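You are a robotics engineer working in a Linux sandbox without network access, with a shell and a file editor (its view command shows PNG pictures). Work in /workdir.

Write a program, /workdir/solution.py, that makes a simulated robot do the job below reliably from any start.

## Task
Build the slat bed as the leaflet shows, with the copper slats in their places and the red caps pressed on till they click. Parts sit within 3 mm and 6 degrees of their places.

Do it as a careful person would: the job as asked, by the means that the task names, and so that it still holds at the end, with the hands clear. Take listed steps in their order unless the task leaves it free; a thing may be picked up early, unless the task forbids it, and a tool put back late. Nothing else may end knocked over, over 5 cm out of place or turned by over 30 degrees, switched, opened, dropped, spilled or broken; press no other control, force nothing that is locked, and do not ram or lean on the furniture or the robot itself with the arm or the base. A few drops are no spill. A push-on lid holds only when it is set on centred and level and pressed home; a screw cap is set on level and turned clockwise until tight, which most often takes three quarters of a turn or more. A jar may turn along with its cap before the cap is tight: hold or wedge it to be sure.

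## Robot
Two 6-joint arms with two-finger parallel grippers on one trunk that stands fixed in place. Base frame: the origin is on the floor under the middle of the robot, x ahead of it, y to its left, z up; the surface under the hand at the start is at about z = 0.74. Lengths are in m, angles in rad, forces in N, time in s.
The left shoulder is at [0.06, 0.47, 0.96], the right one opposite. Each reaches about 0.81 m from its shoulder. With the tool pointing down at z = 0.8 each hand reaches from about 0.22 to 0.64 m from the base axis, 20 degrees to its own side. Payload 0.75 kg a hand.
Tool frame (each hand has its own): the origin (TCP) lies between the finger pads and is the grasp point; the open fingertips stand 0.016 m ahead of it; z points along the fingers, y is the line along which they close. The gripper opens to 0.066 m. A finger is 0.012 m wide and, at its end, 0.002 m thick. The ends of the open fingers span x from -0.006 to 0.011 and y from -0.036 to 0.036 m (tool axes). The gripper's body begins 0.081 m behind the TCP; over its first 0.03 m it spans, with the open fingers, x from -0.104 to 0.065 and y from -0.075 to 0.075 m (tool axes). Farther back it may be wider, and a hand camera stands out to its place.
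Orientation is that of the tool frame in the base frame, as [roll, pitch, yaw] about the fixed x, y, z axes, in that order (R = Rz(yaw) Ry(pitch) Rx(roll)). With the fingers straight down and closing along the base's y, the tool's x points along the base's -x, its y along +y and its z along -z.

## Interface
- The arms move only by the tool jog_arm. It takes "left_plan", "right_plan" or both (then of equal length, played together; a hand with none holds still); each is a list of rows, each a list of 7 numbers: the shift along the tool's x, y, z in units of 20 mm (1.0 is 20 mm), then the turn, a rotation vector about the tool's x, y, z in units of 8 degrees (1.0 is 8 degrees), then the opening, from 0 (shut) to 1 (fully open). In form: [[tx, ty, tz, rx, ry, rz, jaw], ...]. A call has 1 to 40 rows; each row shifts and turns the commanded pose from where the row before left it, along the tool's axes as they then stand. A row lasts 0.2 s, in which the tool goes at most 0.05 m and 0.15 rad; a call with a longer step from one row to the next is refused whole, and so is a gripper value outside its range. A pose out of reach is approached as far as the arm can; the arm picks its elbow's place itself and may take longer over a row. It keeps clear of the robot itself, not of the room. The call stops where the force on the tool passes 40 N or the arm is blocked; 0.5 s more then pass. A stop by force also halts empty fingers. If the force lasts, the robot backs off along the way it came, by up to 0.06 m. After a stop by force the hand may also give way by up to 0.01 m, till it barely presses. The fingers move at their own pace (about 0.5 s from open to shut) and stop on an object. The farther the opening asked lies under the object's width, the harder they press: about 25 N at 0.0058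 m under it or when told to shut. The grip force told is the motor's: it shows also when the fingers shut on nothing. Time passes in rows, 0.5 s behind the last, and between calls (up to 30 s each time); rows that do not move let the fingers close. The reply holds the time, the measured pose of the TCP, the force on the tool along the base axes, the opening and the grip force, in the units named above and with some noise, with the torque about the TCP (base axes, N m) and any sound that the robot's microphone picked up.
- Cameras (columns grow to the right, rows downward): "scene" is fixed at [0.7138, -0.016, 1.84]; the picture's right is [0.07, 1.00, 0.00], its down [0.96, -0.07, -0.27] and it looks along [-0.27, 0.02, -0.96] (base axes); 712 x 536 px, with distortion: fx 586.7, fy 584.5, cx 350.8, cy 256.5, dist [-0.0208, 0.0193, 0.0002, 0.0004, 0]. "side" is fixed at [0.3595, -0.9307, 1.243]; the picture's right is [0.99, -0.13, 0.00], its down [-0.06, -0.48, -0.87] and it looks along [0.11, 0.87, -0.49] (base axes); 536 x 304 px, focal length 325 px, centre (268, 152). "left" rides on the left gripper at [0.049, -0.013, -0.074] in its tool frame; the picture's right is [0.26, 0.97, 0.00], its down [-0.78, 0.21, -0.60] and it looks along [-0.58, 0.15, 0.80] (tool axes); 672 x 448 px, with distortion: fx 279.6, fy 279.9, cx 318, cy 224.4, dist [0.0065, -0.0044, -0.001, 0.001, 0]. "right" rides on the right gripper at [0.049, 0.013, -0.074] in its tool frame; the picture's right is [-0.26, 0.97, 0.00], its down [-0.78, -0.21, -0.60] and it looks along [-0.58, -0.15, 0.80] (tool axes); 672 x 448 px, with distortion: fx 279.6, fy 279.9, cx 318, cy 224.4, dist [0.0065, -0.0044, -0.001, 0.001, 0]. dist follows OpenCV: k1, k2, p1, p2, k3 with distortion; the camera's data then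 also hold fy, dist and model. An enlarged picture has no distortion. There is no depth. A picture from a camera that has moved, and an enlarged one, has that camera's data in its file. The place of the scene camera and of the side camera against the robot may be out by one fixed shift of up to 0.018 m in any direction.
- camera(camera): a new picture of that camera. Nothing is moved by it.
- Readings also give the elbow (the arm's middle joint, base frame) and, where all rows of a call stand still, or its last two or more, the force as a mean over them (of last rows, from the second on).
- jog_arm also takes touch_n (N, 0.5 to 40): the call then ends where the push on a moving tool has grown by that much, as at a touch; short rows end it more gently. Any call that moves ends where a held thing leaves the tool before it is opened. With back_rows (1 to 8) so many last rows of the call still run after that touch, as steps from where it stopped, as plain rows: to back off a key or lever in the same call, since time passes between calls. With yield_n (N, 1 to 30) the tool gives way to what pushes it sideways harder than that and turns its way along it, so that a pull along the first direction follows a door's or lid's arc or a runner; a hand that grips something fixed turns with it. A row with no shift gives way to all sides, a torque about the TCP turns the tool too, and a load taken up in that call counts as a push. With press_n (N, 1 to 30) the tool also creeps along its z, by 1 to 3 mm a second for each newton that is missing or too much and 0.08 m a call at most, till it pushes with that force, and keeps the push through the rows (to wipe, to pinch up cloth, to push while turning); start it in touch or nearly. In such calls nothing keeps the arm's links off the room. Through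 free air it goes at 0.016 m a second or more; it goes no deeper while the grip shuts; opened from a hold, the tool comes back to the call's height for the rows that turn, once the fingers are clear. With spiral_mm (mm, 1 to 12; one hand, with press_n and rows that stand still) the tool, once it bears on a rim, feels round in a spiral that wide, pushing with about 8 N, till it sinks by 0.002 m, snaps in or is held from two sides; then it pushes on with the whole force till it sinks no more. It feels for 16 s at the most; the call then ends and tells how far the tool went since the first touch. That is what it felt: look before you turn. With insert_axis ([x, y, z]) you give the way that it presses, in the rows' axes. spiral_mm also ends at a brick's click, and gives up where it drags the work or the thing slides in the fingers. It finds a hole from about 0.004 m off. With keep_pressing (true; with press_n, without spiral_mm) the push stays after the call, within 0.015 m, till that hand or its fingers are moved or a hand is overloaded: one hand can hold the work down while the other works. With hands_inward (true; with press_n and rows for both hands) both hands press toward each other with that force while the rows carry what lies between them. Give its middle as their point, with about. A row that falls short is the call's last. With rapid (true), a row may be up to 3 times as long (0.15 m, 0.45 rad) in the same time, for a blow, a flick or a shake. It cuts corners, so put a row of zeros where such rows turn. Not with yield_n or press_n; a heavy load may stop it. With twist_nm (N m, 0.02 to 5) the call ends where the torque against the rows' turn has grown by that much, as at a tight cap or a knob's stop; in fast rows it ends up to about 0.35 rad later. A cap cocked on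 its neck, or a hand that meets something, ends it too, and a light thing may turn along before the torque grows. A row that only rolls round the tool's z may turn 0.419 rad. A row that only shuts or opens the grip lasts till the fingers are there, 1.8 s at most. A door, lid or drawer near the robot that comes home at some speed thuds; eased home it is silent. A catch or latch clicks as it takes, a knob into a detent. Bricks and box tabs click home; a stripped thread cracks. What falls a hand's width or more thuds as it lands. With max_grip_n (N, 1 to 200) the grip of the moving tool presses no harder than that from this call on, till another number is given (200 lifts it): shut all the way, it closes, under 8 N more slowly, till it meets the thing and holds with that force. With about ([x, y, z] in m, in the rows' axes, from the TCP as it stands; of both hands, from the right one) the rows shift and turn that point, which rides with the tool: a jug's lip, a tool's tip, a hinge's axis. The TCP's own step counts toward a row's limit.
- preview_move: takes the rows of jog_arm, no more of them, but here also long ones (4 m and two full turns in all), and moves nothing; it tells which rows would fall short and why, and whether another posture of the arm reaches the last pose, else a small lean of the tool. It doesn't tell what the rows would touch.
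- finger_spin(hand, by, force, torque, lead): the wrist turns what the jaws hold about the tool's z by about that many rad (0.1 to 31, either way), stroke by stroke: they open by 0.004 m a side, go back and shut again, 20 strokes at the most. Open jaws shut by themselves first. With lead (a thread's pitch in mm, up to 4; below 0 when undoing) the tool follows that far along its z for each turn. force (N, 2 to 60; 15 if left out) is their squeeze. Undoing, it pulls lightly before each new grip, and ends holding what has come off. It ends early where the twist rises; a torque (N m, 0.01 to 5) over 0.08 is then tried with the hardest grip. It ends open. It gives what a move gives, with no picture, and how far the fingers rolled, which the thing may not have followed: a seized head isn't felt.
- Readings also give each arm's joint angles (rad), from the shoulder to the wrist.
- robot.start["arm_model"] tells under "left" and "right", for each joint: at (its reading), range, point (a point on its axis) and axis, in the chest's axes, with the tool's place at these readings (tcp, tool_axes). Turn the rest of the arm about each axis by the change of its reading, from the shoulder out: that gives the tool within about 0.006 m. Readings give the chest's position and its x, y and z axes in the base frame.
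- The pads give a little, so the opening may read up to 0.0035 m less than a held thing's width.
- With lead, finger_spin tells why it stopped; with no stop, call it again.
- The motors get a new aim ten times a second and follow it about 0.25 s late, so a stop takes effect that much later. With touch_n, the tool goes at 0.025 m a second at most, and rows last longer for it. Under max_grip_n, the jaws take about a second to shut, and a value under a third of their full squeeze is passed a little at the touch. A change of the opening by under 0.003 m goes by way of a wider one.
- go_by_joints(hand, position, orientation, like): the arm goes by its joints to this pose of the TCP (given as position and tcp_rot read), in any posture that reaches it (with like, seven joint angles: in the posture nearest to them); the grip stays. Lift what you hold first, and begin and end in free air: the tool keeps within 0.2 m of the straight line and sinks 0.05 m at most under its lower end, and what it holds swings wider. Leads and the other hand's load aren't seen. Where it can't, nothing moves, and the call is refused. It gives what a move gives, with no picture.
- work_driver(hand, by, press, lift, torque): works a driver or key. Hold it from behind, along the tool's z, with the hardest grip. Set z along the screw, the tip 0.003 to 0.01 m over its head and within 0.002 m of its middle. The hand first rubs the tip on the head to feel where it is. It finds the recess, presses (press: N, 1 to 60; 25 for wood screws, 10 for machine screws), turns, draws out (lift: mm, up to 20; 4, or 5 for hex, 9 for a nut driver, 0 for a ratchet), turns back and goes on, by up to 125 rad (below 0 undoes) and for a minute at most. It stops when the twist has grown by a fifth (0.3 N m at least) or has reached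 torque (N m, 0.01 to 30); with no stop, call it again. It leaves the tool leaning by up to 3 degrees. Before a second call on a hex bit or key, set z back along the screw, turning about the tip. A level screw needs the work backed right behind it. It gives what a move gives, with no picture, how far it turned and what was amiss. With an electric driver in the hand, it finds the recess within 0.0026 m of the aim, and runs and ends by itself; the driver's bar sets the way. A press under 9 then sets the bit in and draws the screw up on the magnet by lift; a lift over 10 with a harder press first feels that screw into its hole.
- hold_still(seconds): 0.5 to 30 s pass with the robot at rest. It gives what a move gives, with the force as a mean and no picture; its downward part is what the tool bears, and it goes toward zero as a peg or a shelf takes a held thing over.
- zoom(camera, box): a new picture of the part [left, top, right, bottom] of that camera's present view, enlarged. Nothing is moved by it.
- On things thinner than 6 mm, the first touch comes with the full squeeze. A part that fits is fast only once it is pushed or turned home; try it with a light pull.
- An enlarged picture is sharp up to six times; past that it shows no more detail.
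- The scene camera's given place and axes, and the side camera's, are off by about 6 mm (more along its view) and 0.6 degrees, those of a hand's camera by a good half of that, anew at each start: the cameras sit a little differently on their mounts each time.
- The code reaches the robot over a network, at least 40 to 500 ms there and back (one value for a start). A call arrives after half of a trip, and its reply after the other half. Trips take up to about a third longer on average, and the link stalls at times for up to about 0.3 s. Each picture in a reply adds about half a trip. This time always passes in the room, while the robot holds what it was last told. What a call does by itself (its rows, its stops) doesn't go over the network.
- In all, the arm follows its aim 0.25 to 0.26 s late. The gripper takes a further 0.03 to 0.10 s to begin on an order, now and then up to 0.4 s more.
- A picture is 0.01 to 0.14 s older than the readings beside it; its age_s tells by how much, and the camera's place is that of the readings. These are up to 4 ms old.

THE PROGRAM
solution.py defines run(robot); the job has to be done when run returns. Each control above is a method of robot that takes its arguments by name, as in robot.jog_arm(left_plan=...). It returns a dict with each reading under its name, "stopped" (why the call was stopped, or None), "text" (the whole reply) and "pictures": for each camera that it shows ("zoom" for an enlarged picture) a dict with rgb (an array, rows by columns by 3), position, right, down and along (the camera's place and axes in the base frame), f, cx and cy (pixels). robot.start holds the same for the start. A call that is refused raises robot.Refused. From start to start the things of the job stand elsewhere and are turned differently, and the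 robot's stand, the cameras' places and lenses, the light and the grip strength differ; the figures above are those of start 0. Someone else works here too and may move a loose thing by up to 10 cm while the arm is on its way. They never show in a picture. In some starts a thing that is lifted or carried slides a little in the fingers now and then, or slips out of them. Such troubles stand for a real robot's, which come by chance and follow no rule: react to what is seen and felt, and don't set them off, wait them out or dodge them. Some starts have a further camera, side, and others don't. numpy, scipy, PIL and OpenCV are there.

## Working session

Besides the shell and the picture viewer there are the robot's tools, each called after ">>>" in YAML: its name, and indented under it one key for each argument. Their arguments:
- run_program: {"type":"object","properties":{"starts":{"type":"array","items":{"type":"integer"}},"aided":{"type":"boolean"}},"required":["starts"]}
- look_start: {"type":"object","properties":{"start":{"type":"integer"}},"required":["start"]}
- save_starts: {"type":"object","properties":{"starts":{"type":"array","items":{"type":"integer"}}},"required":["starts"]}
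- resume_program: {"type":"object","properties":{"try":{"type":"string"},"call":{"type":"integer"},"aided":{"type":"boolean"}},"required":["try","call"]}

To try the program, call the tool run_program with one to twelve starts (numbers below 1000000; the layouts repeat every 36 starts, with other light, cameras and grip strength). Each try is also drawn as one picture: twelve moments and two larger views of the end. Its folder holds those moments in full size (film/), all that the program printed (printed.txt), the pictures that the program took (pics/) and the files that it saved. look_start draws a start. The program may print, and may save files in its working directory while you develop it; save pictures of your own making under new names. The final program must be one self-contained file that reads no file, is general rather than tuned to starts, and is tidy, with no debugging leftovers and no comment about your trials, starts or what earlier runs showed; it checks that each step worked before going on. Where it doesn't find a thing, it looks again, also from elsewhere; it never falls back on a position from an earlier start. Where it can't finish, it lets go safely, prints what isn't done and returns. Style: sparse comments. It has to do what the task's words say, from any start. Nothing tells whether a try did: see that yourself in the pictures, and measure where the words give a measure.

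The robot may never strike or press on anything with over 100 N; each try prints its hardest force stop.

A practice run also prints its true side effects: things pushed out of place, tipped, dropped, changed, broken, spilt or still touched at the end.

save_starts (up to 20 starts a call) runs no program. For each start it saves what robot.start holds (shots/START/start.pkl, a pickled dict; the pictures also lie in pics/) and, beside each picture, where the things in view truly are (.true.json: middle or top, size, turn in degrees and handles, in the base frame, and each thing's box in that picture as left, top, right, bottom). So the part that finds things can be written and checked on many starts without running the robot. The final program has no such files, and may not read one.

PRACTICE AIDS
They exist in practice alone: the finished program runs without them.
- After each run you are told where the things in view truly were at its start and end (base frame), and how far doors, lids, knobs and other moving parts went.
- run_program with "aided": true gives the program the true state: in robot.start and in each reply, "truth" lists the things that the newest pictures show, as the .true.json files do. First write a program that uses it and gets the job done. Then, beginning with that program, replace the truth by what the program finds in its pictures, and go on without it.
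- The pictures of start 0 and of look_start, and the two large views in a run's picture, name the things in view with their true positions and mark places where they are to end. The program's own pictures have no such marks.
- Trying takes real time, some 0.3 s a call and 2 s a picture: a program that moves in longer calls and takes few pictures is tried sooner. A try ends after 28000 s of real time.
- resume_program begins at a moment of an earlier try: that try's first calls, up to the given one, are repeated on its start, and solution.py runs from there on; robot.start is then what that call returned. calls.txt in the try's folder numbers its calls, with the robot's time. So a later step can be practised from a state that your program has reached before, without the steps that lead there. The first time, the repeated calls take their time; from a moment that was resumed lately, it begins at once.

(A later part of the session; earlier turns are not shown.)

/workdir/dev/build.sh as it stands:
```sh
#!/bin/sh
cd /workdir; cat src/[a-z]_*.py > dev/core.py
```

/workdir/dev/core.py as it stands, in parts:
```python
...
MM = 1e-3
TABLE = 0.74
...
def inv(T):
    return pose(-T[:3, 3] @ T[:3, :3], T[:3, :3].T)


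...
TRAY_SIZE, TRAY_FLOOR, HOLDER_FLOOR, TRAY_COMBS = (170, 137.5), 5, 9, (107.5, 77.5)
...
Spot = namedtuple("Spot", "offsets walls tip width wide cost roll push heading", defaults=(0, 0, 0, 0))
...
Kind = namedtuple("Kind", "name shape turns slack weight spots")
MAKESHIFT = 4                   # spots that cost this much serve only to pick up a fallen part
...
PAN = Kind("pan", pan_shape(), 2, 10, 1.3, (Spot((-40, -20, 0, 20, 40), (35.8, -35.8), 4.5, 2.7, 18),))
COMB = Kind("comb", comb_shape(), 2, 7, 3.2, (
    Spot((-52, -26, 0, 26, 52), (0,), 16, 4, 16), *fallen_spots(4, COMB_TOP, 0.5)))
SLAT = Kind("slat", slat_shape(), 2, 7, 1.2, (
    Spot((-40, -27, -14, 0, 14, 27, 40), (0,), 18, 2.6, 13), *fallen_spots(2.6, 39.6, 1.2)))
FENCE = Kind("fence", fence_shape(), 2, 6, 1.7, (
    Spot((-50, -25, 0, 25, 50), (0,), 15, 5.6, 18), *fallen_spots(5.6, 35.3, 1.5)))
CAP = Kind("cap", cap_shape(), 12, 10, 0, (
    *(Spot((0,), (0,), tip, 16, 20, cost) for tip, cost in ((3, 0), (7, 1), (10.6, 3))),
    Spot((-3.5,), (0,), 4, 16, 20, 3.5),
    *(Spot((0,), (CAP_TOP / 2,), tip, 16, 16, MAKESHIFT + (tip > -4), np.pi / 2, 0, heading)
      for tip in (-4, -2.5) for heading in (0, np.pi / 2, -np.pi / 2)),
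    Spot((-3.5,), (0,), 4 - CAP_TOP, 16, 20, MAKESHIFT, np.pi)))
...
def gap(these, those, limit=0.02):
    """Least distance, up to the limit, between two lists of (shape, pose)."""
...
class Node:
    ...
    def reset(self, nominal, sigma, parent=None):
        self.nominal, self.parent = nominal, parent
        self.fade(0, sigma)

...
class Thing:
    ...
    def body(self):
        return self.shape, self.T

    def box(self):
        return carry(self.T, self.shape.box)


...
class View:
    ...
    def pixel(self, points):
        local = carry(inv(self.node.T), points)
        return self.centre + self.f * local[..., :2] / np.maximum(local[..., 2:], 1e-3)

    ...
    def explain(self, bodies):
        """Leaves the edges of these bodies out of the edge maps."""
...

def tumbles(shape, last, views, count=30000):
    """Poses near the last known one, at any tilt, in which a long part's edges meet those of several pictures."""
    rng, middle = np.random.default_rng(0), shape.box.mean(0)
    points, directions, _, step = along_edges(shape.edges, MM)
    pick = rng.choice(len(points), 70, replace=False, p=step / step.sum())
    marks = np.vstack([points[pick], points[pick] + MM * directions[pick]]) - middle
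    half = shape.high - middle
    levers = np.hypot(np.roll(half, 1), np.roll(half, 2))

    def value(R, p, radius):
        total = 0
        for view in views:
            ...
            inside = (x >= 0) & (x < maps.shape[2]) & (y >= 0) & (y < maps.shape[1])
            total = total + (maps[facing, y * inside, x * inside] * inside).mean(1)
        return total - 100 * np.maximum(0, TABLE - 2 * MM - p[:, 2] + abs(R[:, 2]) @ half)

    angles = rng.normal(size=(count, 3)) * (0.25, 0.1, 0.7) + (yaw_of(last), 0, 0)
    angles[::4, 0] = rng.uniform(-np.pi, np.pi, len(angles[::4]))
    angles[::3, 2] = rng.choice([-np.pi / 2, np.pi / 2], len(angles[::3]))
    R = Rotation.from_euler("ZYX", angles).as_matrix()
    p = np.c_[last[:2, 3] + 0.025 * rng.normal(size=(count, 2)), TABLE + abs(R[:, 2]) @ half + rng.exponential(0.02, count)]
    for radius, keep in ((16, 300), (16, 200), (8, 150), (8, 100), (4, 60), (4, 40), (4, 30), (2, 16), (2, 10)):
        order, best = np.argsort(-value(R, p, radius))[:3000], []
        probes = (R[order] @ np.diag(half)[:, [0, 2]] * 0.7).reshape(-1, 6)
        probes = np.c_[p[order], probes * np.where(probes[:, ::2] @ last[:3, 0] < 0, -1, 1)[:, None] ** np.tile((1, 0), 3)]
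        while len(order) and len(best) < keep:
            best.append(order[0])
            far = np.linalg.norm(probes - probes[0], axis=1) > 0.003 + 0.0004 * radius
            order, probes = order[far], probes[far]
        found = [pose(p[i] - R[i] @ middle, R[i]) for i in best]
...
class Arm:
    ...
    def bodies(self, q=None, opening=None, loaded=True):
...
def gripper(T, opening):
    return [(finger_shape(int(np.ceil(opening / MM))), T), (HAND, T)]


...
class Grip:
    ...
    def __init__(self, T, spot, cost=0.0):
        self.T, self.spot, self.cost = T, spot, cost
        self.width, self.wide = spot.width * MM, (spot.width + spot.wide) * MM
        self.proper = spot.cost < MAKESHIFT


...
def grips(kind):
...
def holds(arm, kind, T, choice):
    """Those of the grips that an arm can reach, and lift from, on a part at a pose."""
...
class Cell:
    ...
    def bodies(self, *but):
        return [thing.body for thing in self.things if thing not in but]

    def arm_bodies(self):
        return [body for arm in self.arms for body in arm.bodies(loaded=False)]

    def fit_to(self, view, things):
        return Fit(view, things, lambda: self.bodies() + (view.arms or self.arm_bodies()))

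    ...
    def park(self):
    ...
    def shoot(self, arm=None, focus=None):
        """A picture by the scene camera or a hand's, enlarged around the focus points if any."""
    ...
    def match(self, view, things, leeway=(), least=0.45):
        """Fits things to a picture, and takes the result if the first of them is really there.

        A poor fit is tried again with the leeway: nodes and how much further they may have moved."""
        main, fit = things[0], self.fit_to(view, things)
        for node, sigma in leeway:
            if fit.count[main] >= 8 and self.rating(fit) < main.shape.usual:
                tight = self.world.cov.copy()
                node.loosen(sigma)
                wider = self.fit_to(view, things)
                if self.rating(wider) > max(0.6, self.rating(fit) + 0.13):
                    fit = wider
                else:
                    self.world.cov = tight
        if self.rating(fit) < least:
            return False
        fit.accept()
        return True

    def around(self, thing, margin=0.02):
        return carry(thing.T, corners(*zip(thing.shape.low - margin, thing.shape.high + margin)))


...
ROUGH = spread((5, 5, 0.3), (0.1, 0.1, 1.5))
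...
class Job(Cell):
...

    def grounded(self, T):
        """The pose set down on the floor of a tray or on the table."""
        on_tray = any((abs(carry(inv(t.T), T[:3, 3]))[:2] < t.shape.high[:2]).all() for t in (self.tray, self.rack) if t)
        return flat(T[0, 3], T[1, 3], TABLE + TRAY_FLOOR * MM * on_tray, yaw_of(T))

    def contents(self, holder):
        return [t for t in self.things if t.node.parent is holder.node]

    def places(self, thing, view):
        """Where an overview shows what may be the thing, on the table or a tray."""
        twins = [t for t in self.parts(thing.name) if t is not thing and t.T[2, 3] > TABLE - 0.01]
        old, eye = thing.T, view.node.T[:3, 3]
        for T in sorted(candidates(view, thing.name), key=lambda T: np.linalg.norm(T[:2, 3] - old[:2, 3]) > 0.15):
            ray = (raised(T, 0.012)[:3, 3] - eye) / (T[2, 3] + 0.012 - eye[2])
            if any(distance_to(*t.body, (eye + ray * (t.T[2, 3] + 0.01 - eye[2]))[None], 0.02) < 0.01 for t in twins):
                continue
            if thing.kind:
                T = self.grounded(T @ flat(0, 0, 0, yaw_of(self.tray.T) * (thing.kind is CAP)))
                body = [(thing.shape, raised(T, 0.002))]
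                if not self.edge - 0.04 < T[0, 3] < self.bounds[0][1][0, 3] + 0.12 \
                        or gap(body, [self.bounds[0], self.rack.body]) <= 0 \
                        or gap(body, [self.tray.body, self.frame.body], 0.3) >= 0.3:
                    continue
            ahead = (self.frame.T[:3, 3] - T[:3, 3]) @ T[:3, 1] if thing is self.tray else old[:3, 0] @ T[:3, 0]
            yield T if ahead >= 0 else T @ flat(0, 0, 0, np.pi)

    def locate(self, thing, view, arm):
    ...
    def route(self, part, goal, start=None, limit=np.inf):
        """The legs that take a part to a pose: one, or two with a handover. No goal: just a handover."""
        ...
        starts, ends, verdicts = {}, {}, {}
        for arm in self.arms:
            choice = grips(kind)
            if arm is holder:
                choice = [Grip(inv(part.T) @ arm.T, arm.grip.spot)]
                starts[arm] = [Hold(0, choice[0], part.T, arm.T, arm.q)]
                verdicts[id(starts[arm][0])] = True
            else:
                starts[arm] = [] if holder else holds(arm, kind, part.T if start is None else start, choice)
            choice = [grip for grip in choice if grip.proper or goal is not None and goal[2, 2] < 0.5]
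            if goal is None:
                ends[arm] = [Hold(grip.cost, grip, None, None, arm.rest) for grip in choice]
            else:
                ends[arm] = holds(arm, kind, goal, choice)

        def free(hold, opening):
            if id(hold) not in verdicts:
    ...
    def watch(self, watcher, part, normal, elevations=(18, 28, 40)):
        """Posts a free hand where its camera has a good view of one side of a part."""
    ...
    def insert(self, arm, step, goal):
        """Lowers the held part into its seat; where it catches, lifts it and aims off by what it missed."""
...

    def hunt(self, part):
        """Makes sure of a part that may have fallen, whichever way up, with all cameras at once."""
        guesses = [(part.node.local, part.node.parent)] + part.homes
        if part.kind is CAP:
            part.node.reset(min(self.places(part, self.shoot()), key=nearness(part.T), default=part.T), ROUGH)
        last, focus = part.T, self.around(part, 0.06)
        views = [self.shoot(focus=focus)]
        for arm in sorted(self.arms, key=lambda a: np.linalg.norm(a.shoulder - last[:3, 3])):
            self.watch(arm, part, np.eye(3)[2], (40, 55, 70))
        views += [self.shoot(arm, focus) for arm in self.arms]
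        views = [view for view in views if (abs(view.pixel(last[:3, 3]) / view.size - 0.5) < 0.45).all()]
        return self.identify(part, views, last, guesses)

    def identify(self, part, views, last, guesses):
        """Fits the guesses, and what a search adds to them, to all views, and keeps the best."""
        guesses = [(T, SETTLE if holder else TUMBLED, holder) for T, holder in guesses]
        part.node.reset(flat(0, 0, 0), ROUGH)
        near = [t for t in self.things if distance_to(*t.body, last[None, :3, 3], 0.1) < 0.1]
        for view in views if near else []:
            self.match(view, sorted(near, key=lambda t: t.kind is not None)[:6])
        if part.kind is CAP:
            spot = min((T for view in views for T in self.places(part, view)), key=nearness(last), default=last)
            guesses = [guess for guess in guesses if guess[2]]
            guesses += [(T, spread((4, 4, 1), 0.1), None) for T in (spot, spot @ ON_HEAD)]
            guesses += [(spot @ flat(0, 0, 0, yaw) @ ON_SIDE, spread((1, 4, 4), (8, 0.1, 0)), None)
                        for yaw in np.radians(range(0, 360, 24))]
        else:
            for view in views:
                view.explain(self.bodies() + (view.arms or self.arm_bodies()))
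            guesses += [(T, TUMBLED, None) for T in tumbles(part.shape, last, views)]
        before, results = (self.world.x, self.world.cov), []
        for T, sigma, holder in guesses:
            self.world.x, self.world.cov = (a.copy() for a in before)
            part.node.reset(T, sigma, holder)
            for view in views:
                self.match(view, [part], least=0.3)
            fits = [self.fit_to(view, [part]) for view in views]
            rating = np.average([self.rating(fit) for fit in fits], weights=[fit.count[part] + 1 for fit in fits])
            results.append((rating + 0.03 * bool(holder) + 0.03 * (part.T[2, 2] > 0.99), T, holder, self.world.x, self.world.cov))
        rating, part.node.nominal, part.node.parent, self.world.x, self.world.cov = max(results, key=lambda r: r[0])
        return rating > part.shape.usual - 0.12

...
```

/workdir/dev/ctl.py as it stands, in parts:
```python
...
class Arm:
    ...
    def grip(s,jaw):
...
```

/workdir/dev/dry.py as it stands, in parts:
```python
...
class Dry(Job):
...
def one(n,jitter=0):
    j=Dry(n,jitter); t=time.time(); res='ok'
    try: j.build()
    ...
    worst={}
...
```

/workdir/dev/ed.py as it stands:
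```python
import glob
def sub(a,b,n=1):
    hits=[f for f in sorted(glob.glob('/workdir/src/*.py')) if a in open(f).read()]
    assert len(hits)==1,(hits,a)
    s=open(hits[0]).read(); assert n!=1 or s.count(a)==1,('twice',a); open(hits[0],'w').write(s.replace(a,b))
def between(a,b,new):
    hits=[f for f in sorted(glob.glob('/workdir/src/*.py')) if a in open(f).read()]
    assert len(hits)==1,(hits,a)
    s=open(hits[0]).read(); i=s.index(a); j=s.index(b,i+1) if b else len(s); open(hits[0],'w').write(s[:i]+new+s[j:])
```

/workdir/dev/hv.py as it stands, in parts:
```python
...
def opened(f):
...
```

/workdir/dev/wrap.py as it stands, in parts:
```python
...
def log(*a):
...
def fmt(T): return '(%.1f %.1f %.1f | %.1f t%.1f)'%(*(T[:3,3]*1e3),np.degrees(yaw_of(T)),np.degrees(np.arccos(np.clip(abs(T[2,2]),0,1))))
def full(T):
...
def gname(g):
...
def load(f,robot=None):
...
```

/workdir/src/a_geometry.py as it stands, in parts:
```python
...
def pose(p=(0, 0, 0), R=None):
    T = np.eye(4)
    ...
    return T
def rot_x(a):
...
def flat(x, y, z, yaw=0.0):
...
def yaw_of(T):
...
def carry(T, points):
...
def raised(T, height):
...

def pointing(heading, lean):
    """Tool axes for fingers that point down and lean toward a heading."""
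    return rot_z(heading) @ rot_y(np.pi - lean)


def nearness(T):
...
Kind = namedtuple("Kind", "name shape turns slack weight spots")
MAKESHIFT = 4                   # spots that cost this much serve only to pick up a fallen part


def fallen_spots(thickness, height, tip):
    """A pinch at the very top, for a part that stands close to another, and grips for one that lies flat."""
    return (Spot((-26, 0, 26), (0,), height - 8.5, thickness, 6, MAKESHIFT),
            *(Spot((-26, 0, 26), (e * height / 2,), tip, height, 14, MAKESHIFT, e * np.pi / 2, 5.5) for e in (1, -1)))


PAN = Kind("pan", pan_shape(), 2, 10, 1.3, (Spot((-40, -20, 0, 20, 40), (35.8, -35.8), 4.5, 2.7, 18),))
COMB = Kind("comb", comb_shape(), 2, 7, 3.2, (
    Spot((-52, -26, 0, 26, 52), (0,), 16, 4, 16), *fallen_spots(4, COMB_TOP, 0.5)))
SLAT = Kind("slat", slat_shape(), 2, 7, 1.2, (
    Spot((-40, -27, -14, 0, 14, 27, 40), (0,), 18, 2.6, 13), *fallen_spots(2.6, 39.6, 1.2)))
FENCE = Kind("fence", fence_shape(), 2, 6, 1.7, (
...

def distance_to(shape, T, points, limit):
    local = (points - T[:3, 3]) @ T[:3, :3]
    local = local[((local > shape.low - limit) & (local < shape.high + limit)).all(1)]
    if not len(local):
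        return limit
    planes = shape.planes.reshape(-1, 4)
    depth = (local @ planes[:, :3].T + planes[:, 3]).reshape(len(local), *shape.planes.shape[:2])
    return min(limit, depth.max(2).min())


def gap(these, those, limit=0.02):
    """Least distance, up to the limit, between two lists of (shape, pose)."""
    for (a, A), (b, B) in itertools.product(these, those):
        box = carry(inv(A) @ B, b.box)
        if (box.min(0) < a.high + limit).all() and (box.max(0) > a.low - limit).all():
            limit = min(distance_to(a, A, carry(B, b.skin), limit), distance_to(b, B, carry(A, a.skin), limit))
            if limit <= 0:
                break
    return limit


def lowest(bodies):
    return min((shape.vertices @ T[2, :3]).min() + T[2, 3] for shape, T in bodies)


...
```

```bash
cd /workdir; cp -r src dev/src_030; cat > /tmp/e1.py <<'E'
from ed import *
sub("def tumbles(shape, last, views, count=30000):","def tumbles(shape, last, views, scatter):")
sub("    rng, middle = np.random.default_rng(0), shape.box.mean(0)\n    points, directions, _, step",
    "    rng, middle, count = np.random.default_rng(0), shape.box.mean(0), int(1.2e6 * scatter)\n    points, directions, _, step")
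sub("""    p = np.c_[last[:2, 3] + 0.025 * rng.normal(size=(count, 2)), TABLE + abs(R[:, 2]) @ half + rng.exponential(0.02, count)]
""","""    p = np.c_[rng.normal(last[:2, 3], scatter, (count, 2)), TABLE + abs(R[:, 2]) @ half + rng.exponential(0.02, count)]
""")
sub("""def lowest(bodies):""","""def overlap(body, others):
    \"\"\"Share of a body's skin that lies inside other bodies.\"\"\"
    points = carry(body[1], body[0].skin)
    inside = np.zeros(len(points), bool)
    for shape, T in others:
        inside |= depths(shape, (points - T[:3, 3]) @ T[:3, :3]) < 0
    return inside.mean()


def lowest(bodies):""")
between("def distance_to(shape, T, points, limit):","def gap(these","""def depths(shape, points):
    \"\"\"About how far points in a shape's frame lie outside it.\"\"\"
    planes = shape.planes.reshape(-1, 4)
    return (points @ planes[:, :3].T + planes[:, 3]).reshape(len(points), *shape.planes.shape[:2]).max(2).min(1)


def distance_to(shape, T, points, limit):
    local = (points - T[:3, 3]) @ T[:3, :3]
    local = local[((local > shape.low - limit) & (local < shape.high + limit)).all(1)]
    return depths(shape, local).min(initial=limit)


""")
E
PYTHONPATH=$PYTHONPATH:dev python /tmp/e1.py; sh dev/build.sh
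cat > dev/t52.py <<'E'
import sys,time; sys.path.insert(0,'/workdir/dev')
from hv import *; import core
job,part,views,last,guesses=opened(sys.argv[1])
part.node.reset(flat(0,0,0),ROUGH)
for v in views: v.explain(job.bodies()+(v.arms or job.arm_bodies()))
for sc in (.025,.07):
  t=time.time(); r=tumbles(part.shape,last,views,sc); print(sc,time.time()-t)
  for T in r[:6]: print(wrap.full(T),'%.2f'%overlap((part.shape,T),job.bodies(part)))
E
PYTHONPATH=$PYTHONPATH:dev python dev/t52.py runs/030_start59/hunt_0281.pkl; grep -h -- "-> hunt" runs/0[2-3]*/log.txt | grep -c .; grep -H -- "-> hunt" runs/02[3-9]*/log.txt runs/030*/log.txt | grep "False)$" | cut -c6-130 | awk -F: '{c[$1]++; if(c[$1]<=3) print}' | head -40
```

```text
0.025 7.345661878585815
(413.8 0.9 760.3 | ypr -7.8 -2.0 -18.5) 0.23
(380.2 4.3 753.3 | ypr -8.8 4.5 -16.0) 0.29
(391.9 1.6 753.2 | ypr -7.9 -0.3 -18.7) 0.32
(380.6 4.2 755.5 | ypr -6.9 -4.0 -17.3) 0.35
(405.2 1.1 757.9 | ypr -7.4 -2.2 -18.6) 0.41
(372.0 6.8 758.3 | ypr -10.5 8.8 -17.3) 0.20
0.07 9.638770341873169
(219.5 -182.1 738.8 | ypr 89.3 -0.5 -1.1) 0.00
(219.6 -169.7 745.2 | ypr 89.3 -4.5 -2.3) 0.00
(219.3 -185.7 740.9 | ypr 89.4 1.7 -1.1) 0.00
(219.2 -178.7 741.4 | ypr 89.5 -0.0 -0.8) 0.00
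(219.2 -181.9 743.9 | ypr 89.4 -2.2 -1.3) 0.00
(219.3 -173.1 743.4 | ypr 89.9 -1.9 -1.1) 0.00
105
024_start36/log.txt:[  66]   -> hunt (np.True_, '(461.0 227.7 761.0 | ypr -179.8 -0.1 -0.2)', False)
024_start36/log.txt:[ 107]   -> hunt (np.True_, '(540.8 -481.5 739.9 | ypr 0.7 -0.3 -2.7)', False)
024_start36/log.txt:[ 125]   -> hunt (np.True_, '(475.3 342.2 756.9 | ypr -0.4 0.1 46.6)', False)
024_start40/log.txt:[  62]   -> hunt (np.True_, '(519.3 280.8 760.8 | ypr -18.8 -0.1 -0.2)', False)
024_start40/log.txt:[ 110]   -> hunt (np.True_, '(393.1 -244.7 746.5 | ypr -106.3 -85.2 -5.5)', False)
024_start40/log.txt:[ 129]   -> hunt (np.True_, '(559.6 383.7 758.5 | ypr -19.1 -0.3 35.6)', False)
024_start54/log.txt:[ 109]   -> hunt (np.False_, '(319.5 -588.3 757.2 | ypr -100.9 59.4 -165.9)', False)
024_start54/log.txt:[ 178]   -> hunt (np.True_, '(435.6 -428.4 745.3 | ypr 0.5 -0.1 0.1)', False)
024_start54/log.txt:[ 196]   -> hunt (np.True_, '(284.9 -594.7 756.0 | ypr 6.5 0.2 178.7)', False)
024_start67/log.txt:[ 103]   -> hunt (np.True_, '(628.1 -636.0 760.2 | ypr 129.3 5.8 179.0)', False)
024_start67/log.txt:[ 126]   -> hunt (np.True_, '(472.0 75.9 760.5 | ypr -2.4 0.1 -0.0)', False)
024_start67/log.txt:[ 145]   -> hunt (np.True_, '(499.6 -562.0 749.9 | ypr -0.0 -0.1 0.0)', False)
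025_start36/log.txt:[  86]   -> hunt (np.True_, '(555.6 -382.9 745.3 | ypr 0.5 -1.4 0.6)', False)
025_start36/log.txt:[ 124]   -> hunt (np.True_, '(454.6 -602.7 752.4 | ypr -21.2 -2.0 -96.1)', False)
025_start36/log.txt:[ 190]   -> hunt (np.True_, '(471.0 364.4 749.1 | ypr -0.7 0.1 6.5)', False)
025_start37/log.txt:[  93]   -> hunt (np.True_, '(630.1 -466.5 742.9 | ypr -0.5 -0.5 0.5)', False)
025_start37/log.txt:[ 131]   -> hunt (np.True_, '(589.4 -455.8 745.9 | ypr -0.1 0.1 88.5)', False)
025_start40/log.txt:[  93]   -> hunt (np.True_, '(668.2 -340.6 742.8 | ypr 11.5 0.3 1.2)', False)
025_start40/log.txt:[ 139]   -> hunt (np.True_, '(551.9 -399.6 750.4 | ypr -164.0 -1.6 89.9)', False)
025_start40/log.txt:[ 268]   -> hunt (np.True_, '(591.0 422.9 760.8 | ypr -18.9 0.0 -0.2)', False)
025_start67/log.txt:[  61]   -> hunt (np.True_, '(386.3 -783.7 741.4 | ypr -2.2 0.2 1.7)', False)
025_start67/log.txt:[ 104]   -> hunt (np.True_, '(304.2 -30.9 740.7 | ypr 90.1 0.1 87.9)', False)
026_start74/log.txt:[ 342]   -> hunt (np.True_, '(522.8 -440.8 744.8 | ypr -167.9 -0.1 -0.3)', False)
028_start121/log.txt:[ 485]   -> hunt (np.True_, '(273.6 -305.4 740.1 | ypr -0.2 -0.0 -0.0)', False)
028_start121/log.txt:[ 503]   -> hunt (np.True_, '(272.9 -305.4 740.2 | ypr -0.2 -0.0 -0.0)', False)
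028_start121/log.txt:[ 521]   -> hunt (np.True_, '(272.2 -305.5 740.1 | ypr -0.2 -0.0 -0.0)', False)
028_start124/log.txt:[ 574]   -> hunt (np.True_, '(364.5 -511.7 739.6 | ypr 0.3 0.0 -0.0)', False)
028_start125/log.txt:[ 498]   -> hunt (np.True_, '(281.6 -426.6 744.7 | ypr 0.2 -0.0 -0.0)', False)
028_start125/log.txt:[ 510]   -> hunt (np.True_, '(281.6 -426.6 744.8 | ypr 0.1 -0.0 -0.0)', False)
028_start125/log.txt:[ 522]   -> hunt (np.True_, '(281.6 -426.8 744.6 | ypr 0.1 -0.0 -0.0)', False)
028_start154/log.txt:[ 386]   -> hunt (np.True_, '(531.9 -147.8 742.5 | ypr 0.8 -0.0 0.1)', False)
030_start163/log.txt:[ 481]     -> hunt (np.True_, '(632.7 -523.6 747.5 | ypr 109.5 90.0 179.9)', False)
030_start163/log.txt:[ 499]     -> hunt (np.True_, '(399.5 -306.6 752.7 | ypr 12.7 90.0 12.7)', False)
030_start163/log.txt:[ 518]     -> hunt (np.True_, '(426.8 -347.4 743.8 | ypr 1.4 -0.0 -0.0)', False)
030_start59/log.txt:[ 281]   -> hunt (np.True_, '(373.2 5.5 753.7 | ypr -6.5 -8.2 -7.0)', False)
030_start59/log.txt:[ 304]   -> hunt (np.True_, '(369.4 36.1 741.0 | ypr 153.2 0.2 67.9)', False)
030_start59/log.txt:[ 418]     -> hunt (np.True_, '(366.3 27.7 742.1 | ypr 159.0 -0.1 72.6)', False)
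030_start60/log.txt:[ 434]   -> hunt (np.True_, '(543.5 -300.1 745.3 | ypr 3.8 0.2 0.5)', False)
```

```bash
cd /workdir; cat > /tmp/e2.py <<'E'
from ed import *
sub("def tumbles(shape, last, views, scatter):","def tumbles(shape, last, views, count=30000):")
sub("    rng, middle, count = np.random.default_rng(0), shape.box.mean(0), int(1.2e6 * scatter)\n","    rng, middle = np.random.default_rng(0), shape.box.mean(0)\n")
sub("rng.normal(last[:2, 3], scatter, (count, 2))","rng.normal(last[:2, 3], 0.025, (count, 2))")
between("def overlap(body, others):","def lowest(bodies):",'''def overlap(body, others):
    """Share of a body's skin that lies inside other bodies, their floors apart."""
    points = carry(body[1], body[0].skin)
    inside = np.any([depths(shape, carry(inv(T), points)) < 0 for shape, T in others], axis=0)
    return np.mean(inside & (points[:, 2] > TABLE + 0.012))


''')
# survey
between("    def grounded(self, T):","    def contents(self, holder):",'''    def under(self, T):
        """The frame or trays over whose ground a pose lies."""
        return [t for t in self.things if t.kind is None and (abs((inv(t.T) @ T)[:2, 3]) < t.shape.high[:2]).all()]

    def grounded(self, T):
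        """The pose set down on the floor of a tray or on the table."""
        on_tray = any(t is not self.frame for t in self.under(T))
        return flat(T[0, 3], T[1, 3], TABLE + TRAY_FLOOR * MM * on_tray, yaw_of(T))

''')
sub("""                        or gap(body, [self.tray.body, self.frame.body], 0.3) >= 0.3:
                    continue
""","""                        or gap(body, [self.tray.body, self.frame.body], 0.3) >= 0.3:
                    continue
            elif any(t is not thing for t in self.under(T)):
                continue
""")
sub("""            if self.match(close_up, [thing] + context, least=0.58 if thing.kind is CAP else 0.45) \\
                    or thing.kind is CAP""","""            leeway = [] if thing.kind else [(thing.node, 3 * ROUGH)]
            if self.match(close_up, [thing] + context, leeway, 0.48 if thing.kind is PAN else 0.58) \\
                    or thing.kind is CAP""")
sub("if self.rating(wider) > max(0.6, self.rating(fit) + 0.13):","if self.rating(wider) > max(0.55, self.rating(fit) + 0.13):")
# grips
sub("MAKESHIFT = 4                   # spots that cost this much serve only to pick up a fallen part","MAKESHIFT = 4                   # cost of the spots that serve to pick up a fallen part")
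between("def fallen_spots(thickness, height, tip):","PAN = Kind(",'''def fallen_spots(thickness, height, tip, offsets=(-26, 0, 26)):
    """A pinch at the very top, for a part that stands close to another, and grips for one that lies flat."""
    return (*(Spot((x,), (0,), height - 8.5, thickness, 6, MAKESHIFT + abs(x) / 6) for x in (-26, -13, 0, 13, 26)),
            *(Spot(offsets, (e * height / 2,), tip, height, 14, MAKESHIFT, e * np.pi / 2, 5.5) for e in (1, -1)))


''')
sub("Spot((-52, -26, 0, 26, 52), (0,), 16, 4, 16)","Spot((-26, 0, 26), (0,), 16, 4, 16)")
sub("*fallen_spots(2.6, 39.6, 1.2)))","*fallen_spots(2.6, 39.6, 1.2, (-48, -26, 0, 26, 48))))")
sub("        self.proper = spot.cost < MAKESHIFT\n","        self.proper = not spot.roll\n")
sub("starts[arm] = [] if holder else holds(arm, kind, part.T if start is None else start, choice)","starts[arm] = [] if holder else holds(arm, kind, righted(part.T) if start is None else start, choice)")
sub('''def pointing(heading, lean):''','''def righted(T):
    """The pose with some of a slight sideways lean taken out, as closing fingers do."""
    lean = np.arctan2(T[2, 1], T[2, 2])
    return T @ pose(R=rot_x(-np.clip(lean, -0.07, 0.07))) if abs(lean) < 0.35 else T


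def pointing(heading, lean):''')
between("    def hunt(self, part):","    def identify(self",'''    def hunt(self, part):
        """Makes sure of a part that may have fallen: where it was last, then back along the way it came."""
        guesses = [(part.node.local, part.node.parent)] + part.homes
        if part.kind is CAP:
            part.node.reset(min(self.places(part, self.shoot()), key=nearness(part.T), default=part.T), ROUGH)
        last, (home, holder) = part.T, (part.homes or guesses)[0]
        way = ((holder.T @ home if holder else home) - last)[:3, 3] * (1, 1, 0)
        for share in np.linspace(0, 1, 1 + round(np.linalg.norm(way) / 0.05))[:5]:
            spot = pose(share * way) @ last
            part.node.reset(spot, ROUGH)
            focus = self.around(part, 0.06)
            views = [self.shoot(focus=focus)]
            for arm in sorted(self.arms, key=lambda a: np.linalg.norm(a.shoulder - spot[:3, 3])):
                self.watch(arm, part, np.eye(3)[2], (40, 55, 70))
            views += [self.shoot(arm, focus) for arm in self.arms]
            views = [view for view in views if (abs(view.pixel(spot[:3, 3]) / view.size - 0.5) < 0.45).all()]
            if views and self.identify(part, views, spot, guesses):
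                return True
            self.park()
        part.node.reset(last, ROUGH)
        return False

''')
sub("""            results.append((rating + 0.03 * bool(holder) + 0.03 * (part.T[2, 2] > 0.99), T, holder, self.world.x, self.world.cov))
""","""            rating += 0.03 * bool(holder) + 0.03 * (part.T[2, 2] > 0.99)
            if not holder and overlap(part.body, self.bodies(part)) > 0.1:
                rating = 0
            results.append((rating, T, holder, self.world.x, self.world.cov))
""")
E
PYTHONPATH=$PYTHONPATH:dev python /tmp/e2.py; sh dev/build.sh
cat > dev/t53.py <<'E'
import sys,time; sys.path.insert(0,'/workdir/dev')
from hv import *; import core
for f in sys.argv[1:]:
    job,view,things,png=wrap.load(f); rgb=cv2.imdecode(np.frombuffer(png,'u1'),1)
    view.rgb=rgb; view.log=cv2.GaussianBlur(np.log(rgb.astype('f4')+12),(0,0),.7); view.maps={}
    print(f,job.match(view,things,[(things[0].node,3*ROUGH)],.58),wrap.fmt(things[0].T),'%.2f'%job.rating(job.fit_to(view,things)))
E
PYTHONPATH=$PYTHONPATH:dev python dev/t53.py runs/030_start157/f/0007_003.pkl runs/030_start157/f/0008_004.pkl
cat > dev/t54.py <<'E'
import sys,time; sys.path.insert(0,'/workdir/dev')
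from hv import *; import core
job,part,views,last,guesses=opened('runs/030_start59/hunt_0281.pkl')
home,holder=part.homes[0]; way=((holder.T@home)-last)[:3,3]*(1,1,0)
for share in np.linspace(0, 1, 1 + round(np.linalg.norm(way) / 0.05))[:3]:
    job,part,views,last,guesses=opened('runs/030_start59/hunt_0281.pkl')
    print(job.identify(part,views,pose(share*way)@last,guesses),wrap.full(part.T))
for f in ('runs/030_start59/hunt_0259.pkl','runs/030_start59/hunt_0304.pkl','runs/030_start59/hunt_0418.pkl'):
    job,part,views,last,guesses=opened(f)
    for t in job.things:
        if t.kind: t.kind={k.name:k for k in (PAN,COMB,SLAT,FENCE,CAP)}[t.kind.name]
    print(job.identify(part,views,last,guesses),wrap.full(part.T)); r=job.route(part,job.frame.T@job.todo[0].seat)
    print(r and [(l.arm.side,wrap.gname(l.end.grip),'%.1f'%l.end.cost) for l in r])
E
PYTHONPATH=$PYTHONPATH:dev python dev/t54.py
```

```text
runs/030_start157/f/0007_003.pkl True (471.9 250.9 739.7 | -0.2 t0.2) 0.73
runs/030_start157/f/0008_004.pkl False (553.1 -384.0 740.0 | -3.0 t0.0) 0.52
False (414.3 4.5 771.4 | ypr -8.7 8.3 -7.6)
True (373.7 34.7 742.0 | ypr -26.9 0.4 -67.9)
True (374.7 34.1 741.4 | ypr -26.9 0.1 -68.2)
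True (470.5 133.9 748.9 | ypr 18.8 0.1 -6.2)
[('left', 'x0 l-10 t18', '0.1')]
True (369.4 36.1 741.0 | ypr 153.2 0.2 67.9)
None
True (366.3 27.7 742.1 | ypr 159.0 -0.1 72.6)
None
```

```bash
cd /workdir; cat > dev/t55.py <<'E'
import sys,time; sys.path.insert(0,'/workdir/dev')
from hv import *; import core
for f in ('runs/030_start59/hunt_0304.pkl',):
    job,part,views,last,guesses=opened(f)
    job.identify(part,views,last,guesses)
    obs=job.bodies(part)+job.bounds
    for arm in job.arms:
        for h in holds(arm,SLAT,part.T,grips(SLAT)):
            hand=gripper(raised(h.tool,h.grip.spot.push/2*MM),h.grip.wide)
            if h.cost<6.3: print(arm.side,wrap.gname(h.grip),'%.1f low %.1f'%(h.cost,(lowest(hand)-TABLE)*1e3),[(t.name,round(gap(hand[:1],[t.body],.003)*1e3,1)) for t in job.things if t is not part and gap(hand[:1],[t.body],.003)<.0015],round(gap(hand[1:],obs,.008)*1e3))
E
PYTHONPATH=$PYTHONPATH:dev python dev/t55.py | head -40
```

```text
left x-48 l-10 t1E 6.2 low 1.3 [('frame', np.float64(-1.8)), ('comb', np.float64(-4.8)), ('copper slat', np.float64(-8.9)), ('copper slat', np.float64(-1.8))] -4
left x-26 l-20 t1E 5.7 low 1.3 [('frame', np.float64(-7.0)), ('copper slat', np.float64(-11.6))] -6
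left x-26 l-10 t1E 5.3 low 1.2 [('frame', np.float64(-6.9)), ('comb', np.float64(-0.4)), ('copper slat', np.float64(-12.0))] -1
left x-26 l0 t1E 5.9 low 1.2 [('frame', np.float64(-4.6)), ('comb', np.float64(-3.6)), ('copper slat', np.float64(-12.0))] -3
left x0 l-20 t1E 5.4 low 1.2 [('frame', np.float64(-10.1)), ('steel slat', np.float64(-7.0)), ('copper slat', np.float64(1.1))] -5
left x0 l-10 t1E 5.0 low 1.2 [('frame', np.float64(-10.4)), ('steel slat', np.float64(-1.3)), ('copper slat', np.float64(-5.8))] -5
left x0 l0 t1E 4.9 low 1.2 [('frame', np.float64(-10.3)), ('comb', np.float64(1.5)), ('copper slat', np.float64(-11.2))] -1
left x26 l-20 t1E 5.7 low 1.1 [('frame', np.float64(-7.0)), ('steel slat', np.float64(-4.4))] 0
left x26 l-10 t1E 5.3 low 1.1 [('frame', np.float64(-8.5)), ('steel slat', np.float64(-4.5))] -1
left x26 l0 t1E 5.2 low 1.1 [('frame', np.float64(-10.3)), ('steel slat', np.float64(-4.2))] -2
left x26 l10 t1E 5.4 low 1.1 [('frame', np.float64(-10.4)), ('steel slat', np.float64(-4.6)), ('copper slat', np.float64(-1.5))] -1
left x48 l-10 t1E 6.1 low 1.0 [('frame', np.float64(-4.4)), ('steel slat', np.float64(-5.1))] 6
left x48 l0 t1E 6.0 low 1.0 [('frame', np.float64(-6.6)), ('steel slat', np.float64(-4.2))] -2
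left x48 l10 t1E 6.2 low 1.1 [('frame', np.float64(-8.3)), ('steel slat', np.float64(-4.0))] -3
left x-48 l-10 t1E 6.1 low 1.1 [('frame', np.float64(-9.8)), ('steel slat', np.float64(-4.1))] -3
left x-48 l0 t1E 6.0 low 1.0 [('frame', np.float64(-7.8)), ('steel slat', np.float64(-4.2))] -2
left x-48 l10 t1E 6.1 low 1.0 [('frame', np.float64(-5.2)), ('steel slat', np.float64(-5.1))] 4
left x-26 l-10 t1E 5.5 low 1.1 [('frame', np.float64(-10.4)), ('steel slat', np.float64(-1.6)), ('copper slat', np.float64(-4.2))] -1
left x-26 l0 t1E 5.2 low 1.1 [('frame', np.float64(-10.3)), ('steel slat', np.float64(-4.2))] -2
left x-26 l10 t1E 5.3 low 1.1 [('frame', np.float64(-8.8)), ('steel slat', np.float64(-4.5))] -1
left x-26 l20 t1E 5.7 low 1.1 [('frame', np.float64(-7.5)), ('steel slat', np.float64(-4.3))] 0
left x-26 l28 t1E 6.2 low 1.1 [('frame', np.float64(-6.1)), ('steel slat', np.float64(-4.3))] 0
left x0 l0 t1E 4.9 low 1.2 [('frame', np.float64(-9.4)), ('comb', np.float64(0.1)), ('copper slat', np.float64(-12.0))] -3
left x0 l10 t1E 5.0 low 1.2 [('frame', np.float64(-10.3)), ('steel slat', np.float64(1.0)), ('copper slat', np.float64(-9.7))] -5
left x0 l20 t1E 5.4 low 1.2 [('frame', np.float64(-10.0)), ('steel slat', np.float64(-5.5)), ('copper slat', np.float64(-3.6))] -5
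left x0 l28 t1E 5.8 low 1.2 [('frame', np.float64(-9.8)), ('steel slat', np.float64(-7.6)), ('copper slat', np.float64(1.2))] -5
left x26 l10 t1E 5.3 low 1.2 [('frame', np.float64(-5.6)), ('comb', np.float64(-0.9)), ('copper slat', np.float64(-12.0))] -1
left x26 l20 t1E 5.7 low 1.2 [('frame', np.float64(-7.1)), ('comb', np.float64(1.5)), ('copper slat', np.float64(-12.0))] -2
left x26 l28 t1E 6.2 low 1.3 [('frame', np.float64(-7.0)), ('copper slat', np.float64(-9.3))] -10
right x-48 l-10 t1E 6.1 low 1.3 [('frame', np.float64(-1.8)), ('comb', np.float64(-4.8)), ('copper slat', np.float64(-8.9)), ('copper slat', np.float64(-1.8))] -4
right x-48 l0 t1E 6.0 low 1.3 [('frame', np.float64(-1.7)), ('comb', np.float64(-7.4)), ('copper slat', np.float64(-1.0)), ('copper slat', np.float64(-5.3))] -3
right x-48 l10 t1E 6.1 low 1.3 [('frame', np.float64(-1.8)), ('comb', np.float64(-7.4)), ('copper slat', np.float64(-10.2))] -4
right x-26 l-20 t1E 5.7 low 1.3 [('frame', np.float64(-7.0)), ('copper slat', np.float64(-11.6))] -6
right x-26 l-10 t1E 5.3 low 1.2 [('frame', np.float64(-6.9)), ('comb', np.float64(-0.4)), ('copper slat', np.float64(-12.0))] -1
right x-26 l0 t1E 5.2 low 1.2 [('frame', np.float64(-4.6)), ('comb', np.float64(-3.6)), ('copper slat', np.float64(-12.0))] -3
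right x-26 l10 t1E 5.3 low 1.3 [('frame', np.float64(-3.3)), ('comb', np.float64(-3.1)), ('copper slat', np.float64(-8.2)), ('copper slat', np.float64(-1.0))] -1
right x-26 l20 t1E 5.7 low 1.3 [('frame', np.float64(-1.5)), ('comb', np.float64(-3.1)), ('copper slat', np.float64(-0.8)), ('copper slat', np.float64(-5.6))] -4
right x-26 l28 t1E 6.2 low 1.3 [('frame', np.float64(-1.7)), ('comb', np.float64(-7.0)), ('copper slat', np.float64(-4.8))] -11
right x0 l-20 t1E 5.4 low 1.2 [('frame', np.float64(-10.1)), ('steel slat', np.float64(-7.0)), ('copper slat', np.float64(1.1))] -5
right x0 l-10 t1E 5.0 low 1.2 [('frame', np.float64(-10.4)), ('steel slat', np.float64(-1.3)), ('copper slat', np.float64(-5.8))] -5Exception ignored on flushing sys.stdout:
BrokenPipeError: [Errno 32] Broken pipe
```

```bash
cd /workdir; for f in runs/01[5-9]*/log.txt runs/02[0-368]*/log.txt runs/030*/log.txt; do awk -v f=$f '/TROUBLE.*(held thing|no longer)/{match($0,/row [0-9]+/); row=substr($0,RSTART,RLENGTH); printf "%s %s %s [%s]",substr(f,6,length(f)-13),$2,row,prev; want=1; next} want&&/-> hunt/{sub(/.*-> hunt/,""); print; want=0} /^\[.*\] +(insert|take|set_down|watch|inspect) /{prev=$3" "$4" "$5} END{if(want)print ""}' $f; done | cut -c1-150; ls -d runs/01[5-9]* runs/02[0-368]* runs/030* | wc -l
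```

```text
021_start3 87] row 9 [insert right comb]
023_start40 251] row 12 [insert left copper]
023_start58 273] row 9 [take left steel]
026_start77 246] row 9 [insert left steel] (np.True_, '(460.9 258.6 748.8 | ypr -1.6 -0.1 0.1)', True)
026_start84 233] row 10 [insert left steel] (np.True_, '(618.8 182.9 748.6 | ypr 1.4 0.1 0.5)', True)
030_start59 244] row 10 [insert left steel] (np.True_, '(470.5 133.9 748.9 | ypr 18.8 0.1 -6.2)', True)
030_start59 266] row 18 [take left steel] (np.True_, '(373.2 5.5 753.7 | ypr -6.5 -8.2 -7.0)', False)
51
```

```bash
cd /workdir; PYTHONPATH=$PYTHONPATH:dev python dev/dry.py 2>&1 | cut -c1-200
```

```text
 0 ok slide2 (448 -6 -144)>(398 4 -144) Rpin edge-53 ho0 pa0.0 co0.0 sl0.1 fe0.2 ca0.9 rows3809  21s
 1 ok slide2 (596 -53 -87)>(466 -63 -87) Rpin edge-7 ho5 pa0.0 co0.2 sl2.0 fe0.6 ca0.2 rows4710  21s
 2 ok r>up[ 305. -181.] slide2 (506 -59 1)>(406 11 1) Rpin edge-23 ho1 ca0.2 pa0.0 co0.9 sl0.9 fe1.1 rows3891  22s
 3 ok slide2 (482 -73 -174)>(402 -43 -174) edge-34 ho0 pa0.0 co0.0 sl0.9 fe0.1 ca1.0 rows3768  16s
 4 ok slide2 (563 27 170)>(443 37 180) Rpin edge-84 ho2 pa0.2 co0.7 sl9.5 fe1.1 ca0.6 rows4456  19s
 5 ok slide2 (512 1 85)>(362 21 85) Rpin edge+34 ho0 pa0.0 co0.0 sl0.7 fe0.2 ca0.6 rows3770  19s
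 6 ok slide2 (547 45 -142)>(447 35 -142) Rpin Rpin edge-103 ho0 pa0.2 co0.3 sl0.2 fe0.3 ca0.6 rows3822  17s
 7 ok slide2 (571 -15 162)>(441 25 -178) Rpin edge-89 ho2 pa0.1 co0.7 sl1.1 fe1.1 ca0.4 rows4457  17s
 8 ok slide2 (573 19 -10)>(413 19 0) Rpin edge-64 ho1 pa0.0 co1.4 sl1.1 fe1.1 ca0.2 rows3973  20s
 9 ok fakecap slide2 (571 27 -3)>(401 27 -3) Rpin edge-81 ho2 pa0.0 co0.7 sl0.6 fe1.1 ca0.3 rows4275  18s
10 ok slide2 (498 -24 -13)>(398 16 -3) Rpin edge-34 ho1 pa0.0 co1.3 sl0.5 fe1.1 ca0.4 rows3921  17s
11 ok slide2 (512 -102 -92)>(402 -92 -92) edge+32 ho5 pa0.0 co0.0 sl1.4 fe0.0 ca0.3 rows4255  19s
12 ok r>up[ 505. -184.] slide2 (558 -30 -171)>(438 10 -171) Rpin edge-101 ho0 ca0.6 pa0.0 co0.8 sl0.5 fe1.3 rows4106  16s
13 ok slide2 (466 6 177)>(406 16 177) Rpin edge-26 ho1 pa0.0 co1.6 sl0.7 fe0.7 ca0.2 rows4033  17s
14 ok r>up[ 465. -491.] r>up[ 505. -491.] r>up[ 465. -531.] slide1 (645 -111 -93)>(475 -101 -93) edge+2 ho7 ca1.0 pa0.0 co0.0 sl3.4 fe0.2 rows5224  23s
15 ok r>up[ 345. -142.] slide2 (504 -14 175)>(404 26 175) Rpin edge-30 ho2 ca0.2 pa0.0 co0.7 sl0.6 fe0.7 rows4044  16s
16 ok r>up[625. -92.] slide2 (470 60 16)>(420 -0 16) Rpin edge-26 ho0 ca1.8 pa0.0 co0.2 sl0.3 fe0.6 rows3727  22s
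17 ok slide2 (489 2 -90)>(369 2 -90) r>up[575.  -2.] Rtab edge+54 ho1 pa0.0 co0.0 sl1.3 fe0.1 ca1.0 rows4153  21s
18 ok  edge+162 ho7 pa0.0 co0.2 sl2.1 fe0.4 ca0.3 rows4243  13s
19 ok slide2 (552 -62 -7)>(442 -102 -7) edge-45 ho5 pa0.0 co0.0 sl1.6 fe0.1 ca0.6 rows4148  17s
20 ok slide2 (514 34 -89)>(374 34 -89) Rpin edge+6 ho1 pa0.0 co0.2 sl1.6 fe0.3 ca0.5 rows4198  18s
21 ok slide2 (481 2 -28)>(411 -18 -28) edge-40 ho5 pa0.0 co1.1 sl2.0 fe1.5 ca0.7 rows4129  19s
22 ok slide2 (541 -90 167)>(441 -100 167) edge-52 ho6 pa0.0 co0.0 sl1.6 fe0.2 ca0.5 rows4307  13s
23 ok  edge+33 ho4 pa0.0 co0.0 sl1.4 fe0.0 ca0.4 rows3983  15s
24 ok slide2 (503 -23 21)>(423 -13 21) Rpin edge-76 ho0 pa0.0 co0.2 sl0.3 fe0.2 ca0.6 rows3434  14s
25 ok slide2 (484 -92 179)>(374 -82 179) edge-5 ho0 pa0.0 co0.0 sl1.6 fe0.0 ca0.4 rows3643  12s
26 ok slide2 (451 -3 179)>(411 7 179) Rpin edge-18 ho1 pa0.0 co0.8 sl1.0 fe0.7 ca0.2 rows4165  15s
27 ok r>up[ 305. -264.] slide2 (538 -50 -88)>(388 -40 -88) edge+18 ho3 ca0.7 pa0.0 co0.0 sl1.4 fe0.0 rows4426  14s
28 ok  edge+94 ho8 pa0.0 co0.0 sl2.1 fe0.0 ca0.3 rows4751  19s
29 ok fakecap slide2 (551 -18 -1)>(411 22 -1) Rpin edge-68 ho2 pa0.0 co0.7 sl0.5 fe1.1 ca0.2 rows3895  18s
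30 ok slide2 (501 -105 -89)>(421 -95 -89) edge+53 ho6 pa0.0 co0.0 sl1.7 fe0.1 ca0.5 rows4703  15s
31 ok  edge+154 ho6 pa0.0 co0.0 sl1.8 fe0.0 ca0.2 rows4050  12s
32 ok r>up[ 365. -532.] r>up[305.  68.] slide2 (520 -147 -91)>(370 -137 -91) edge+2 ho6 ca0.1 pa0.0 co0.0 sl2.0 fe0.0 rows4649  17s
33 ok r>up[ 305. -202.] slide2 (518 -18 15)>(418 -18 15) Rpin edge-27 ho0 ca0.4 pa0.0 co0.1 sl0.6 fe0.2 rows3597  18s
34 ok r>up[ 505. -479.] slide2 (613 -103 -90)>(463 -83 -90) edge-2 ho6 ca1.1 pa0.0 co0.1 sl1.2 fe0.2 rows4896  14s
35 ok fakecap r>up[ 435. -492.] slide2 (542 -110 -171)>(472 -190 -171) edge-17 ho8 ca0.5 pa0.0 co0.0 sl1.6 fe0.0 rows4255  18s
```

```bash
cd /workdir; cat > dev/t56.py <<'E'
import sys; sys.path.insert(0,'/workdir/dev')
from dry import *; import wrap
o=Dry.route
def route(s,part,goal,start=None,limit=np.inf):
    r=o(s,part,goal,start,limit)
    if start is None and part.kind.name in sys.argv[2]: print(len(s.todo),part.name,fmt(part.T),goal is not None and fmt(goal),r and [(l.arm.side,wrap.gname(l.end.grip),'%.1f'%l.end.cost) for l in r])
    return r
Dry.route=route
print(one(int(sys.argv[1]))[0])
E
PYTHONPATH=$PYTHONPATH:dev python dev/t56.py 4 slat,comb,fence
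```

```text
18 comb (571 -166 12) (443 -17 180) [('right', 'x0 l10 t16', '0.0')]
17 comb (577 -195 12) (443 91 180) [('right', 'x26 l-30 t16', '0.1'), ('left', 'x26 l-30 t16', '0.7')]
16 copper slat (577 413 -19) (508 37 -90) [('left', 'x0 l20 t18', '0.2')]
15 copper slat (586 437 -19) (456 37 -90) [('left', 'x0 l10 t18', '0.0')]
14 copper slat (594 462 -19) (430 37 -90) [('left', 'x0 l0 t18', '0.0')]
13 copper slat (603 486 -19) (378 37 -90) [('left', 'x0 l0 t18', '0.0')]
12 steel slat (526 265 -19) (560 37 -90) [('left', 'x-26 l28 t31', '9.5')]
11 steel slat (535 290 -19) (534 37 -90) [('left', 'x-14 l20 t18', '0.8')]
10 steel slat (543 314 -19) (482 37 -90) [('left', 'x0 l10 t18', '0.2')]
9 steel slat (552 339 -19) (404 37 -90) [('left', 'x-14 l0 t18', '0.1')]
8 steel slat (560 363 -19) (352 37 -90) [('left', 'x0 l-10 t18', '0.0')]
7 steel slat (569 388 -19) (326 37 -90) [('left', 'x0 l-10 t18', '0.0')]
6 fence (585 -237 12) (443 -39 180) [('right', 'x0 l10 t15', '0.0')]
5 fence (594 -281 12) (443 113 180) [('right', 'x25 l-20 t15', '0.4'), ('left', 'x-25 l42 t15', '1.1')]
 4 ok slide2 (563 27 170)>(443 37 180) Rpin edge-84 ho2 pa0.2 co0.7 sl9.5 fe1.1 ca0.6 rows4456  13s
```

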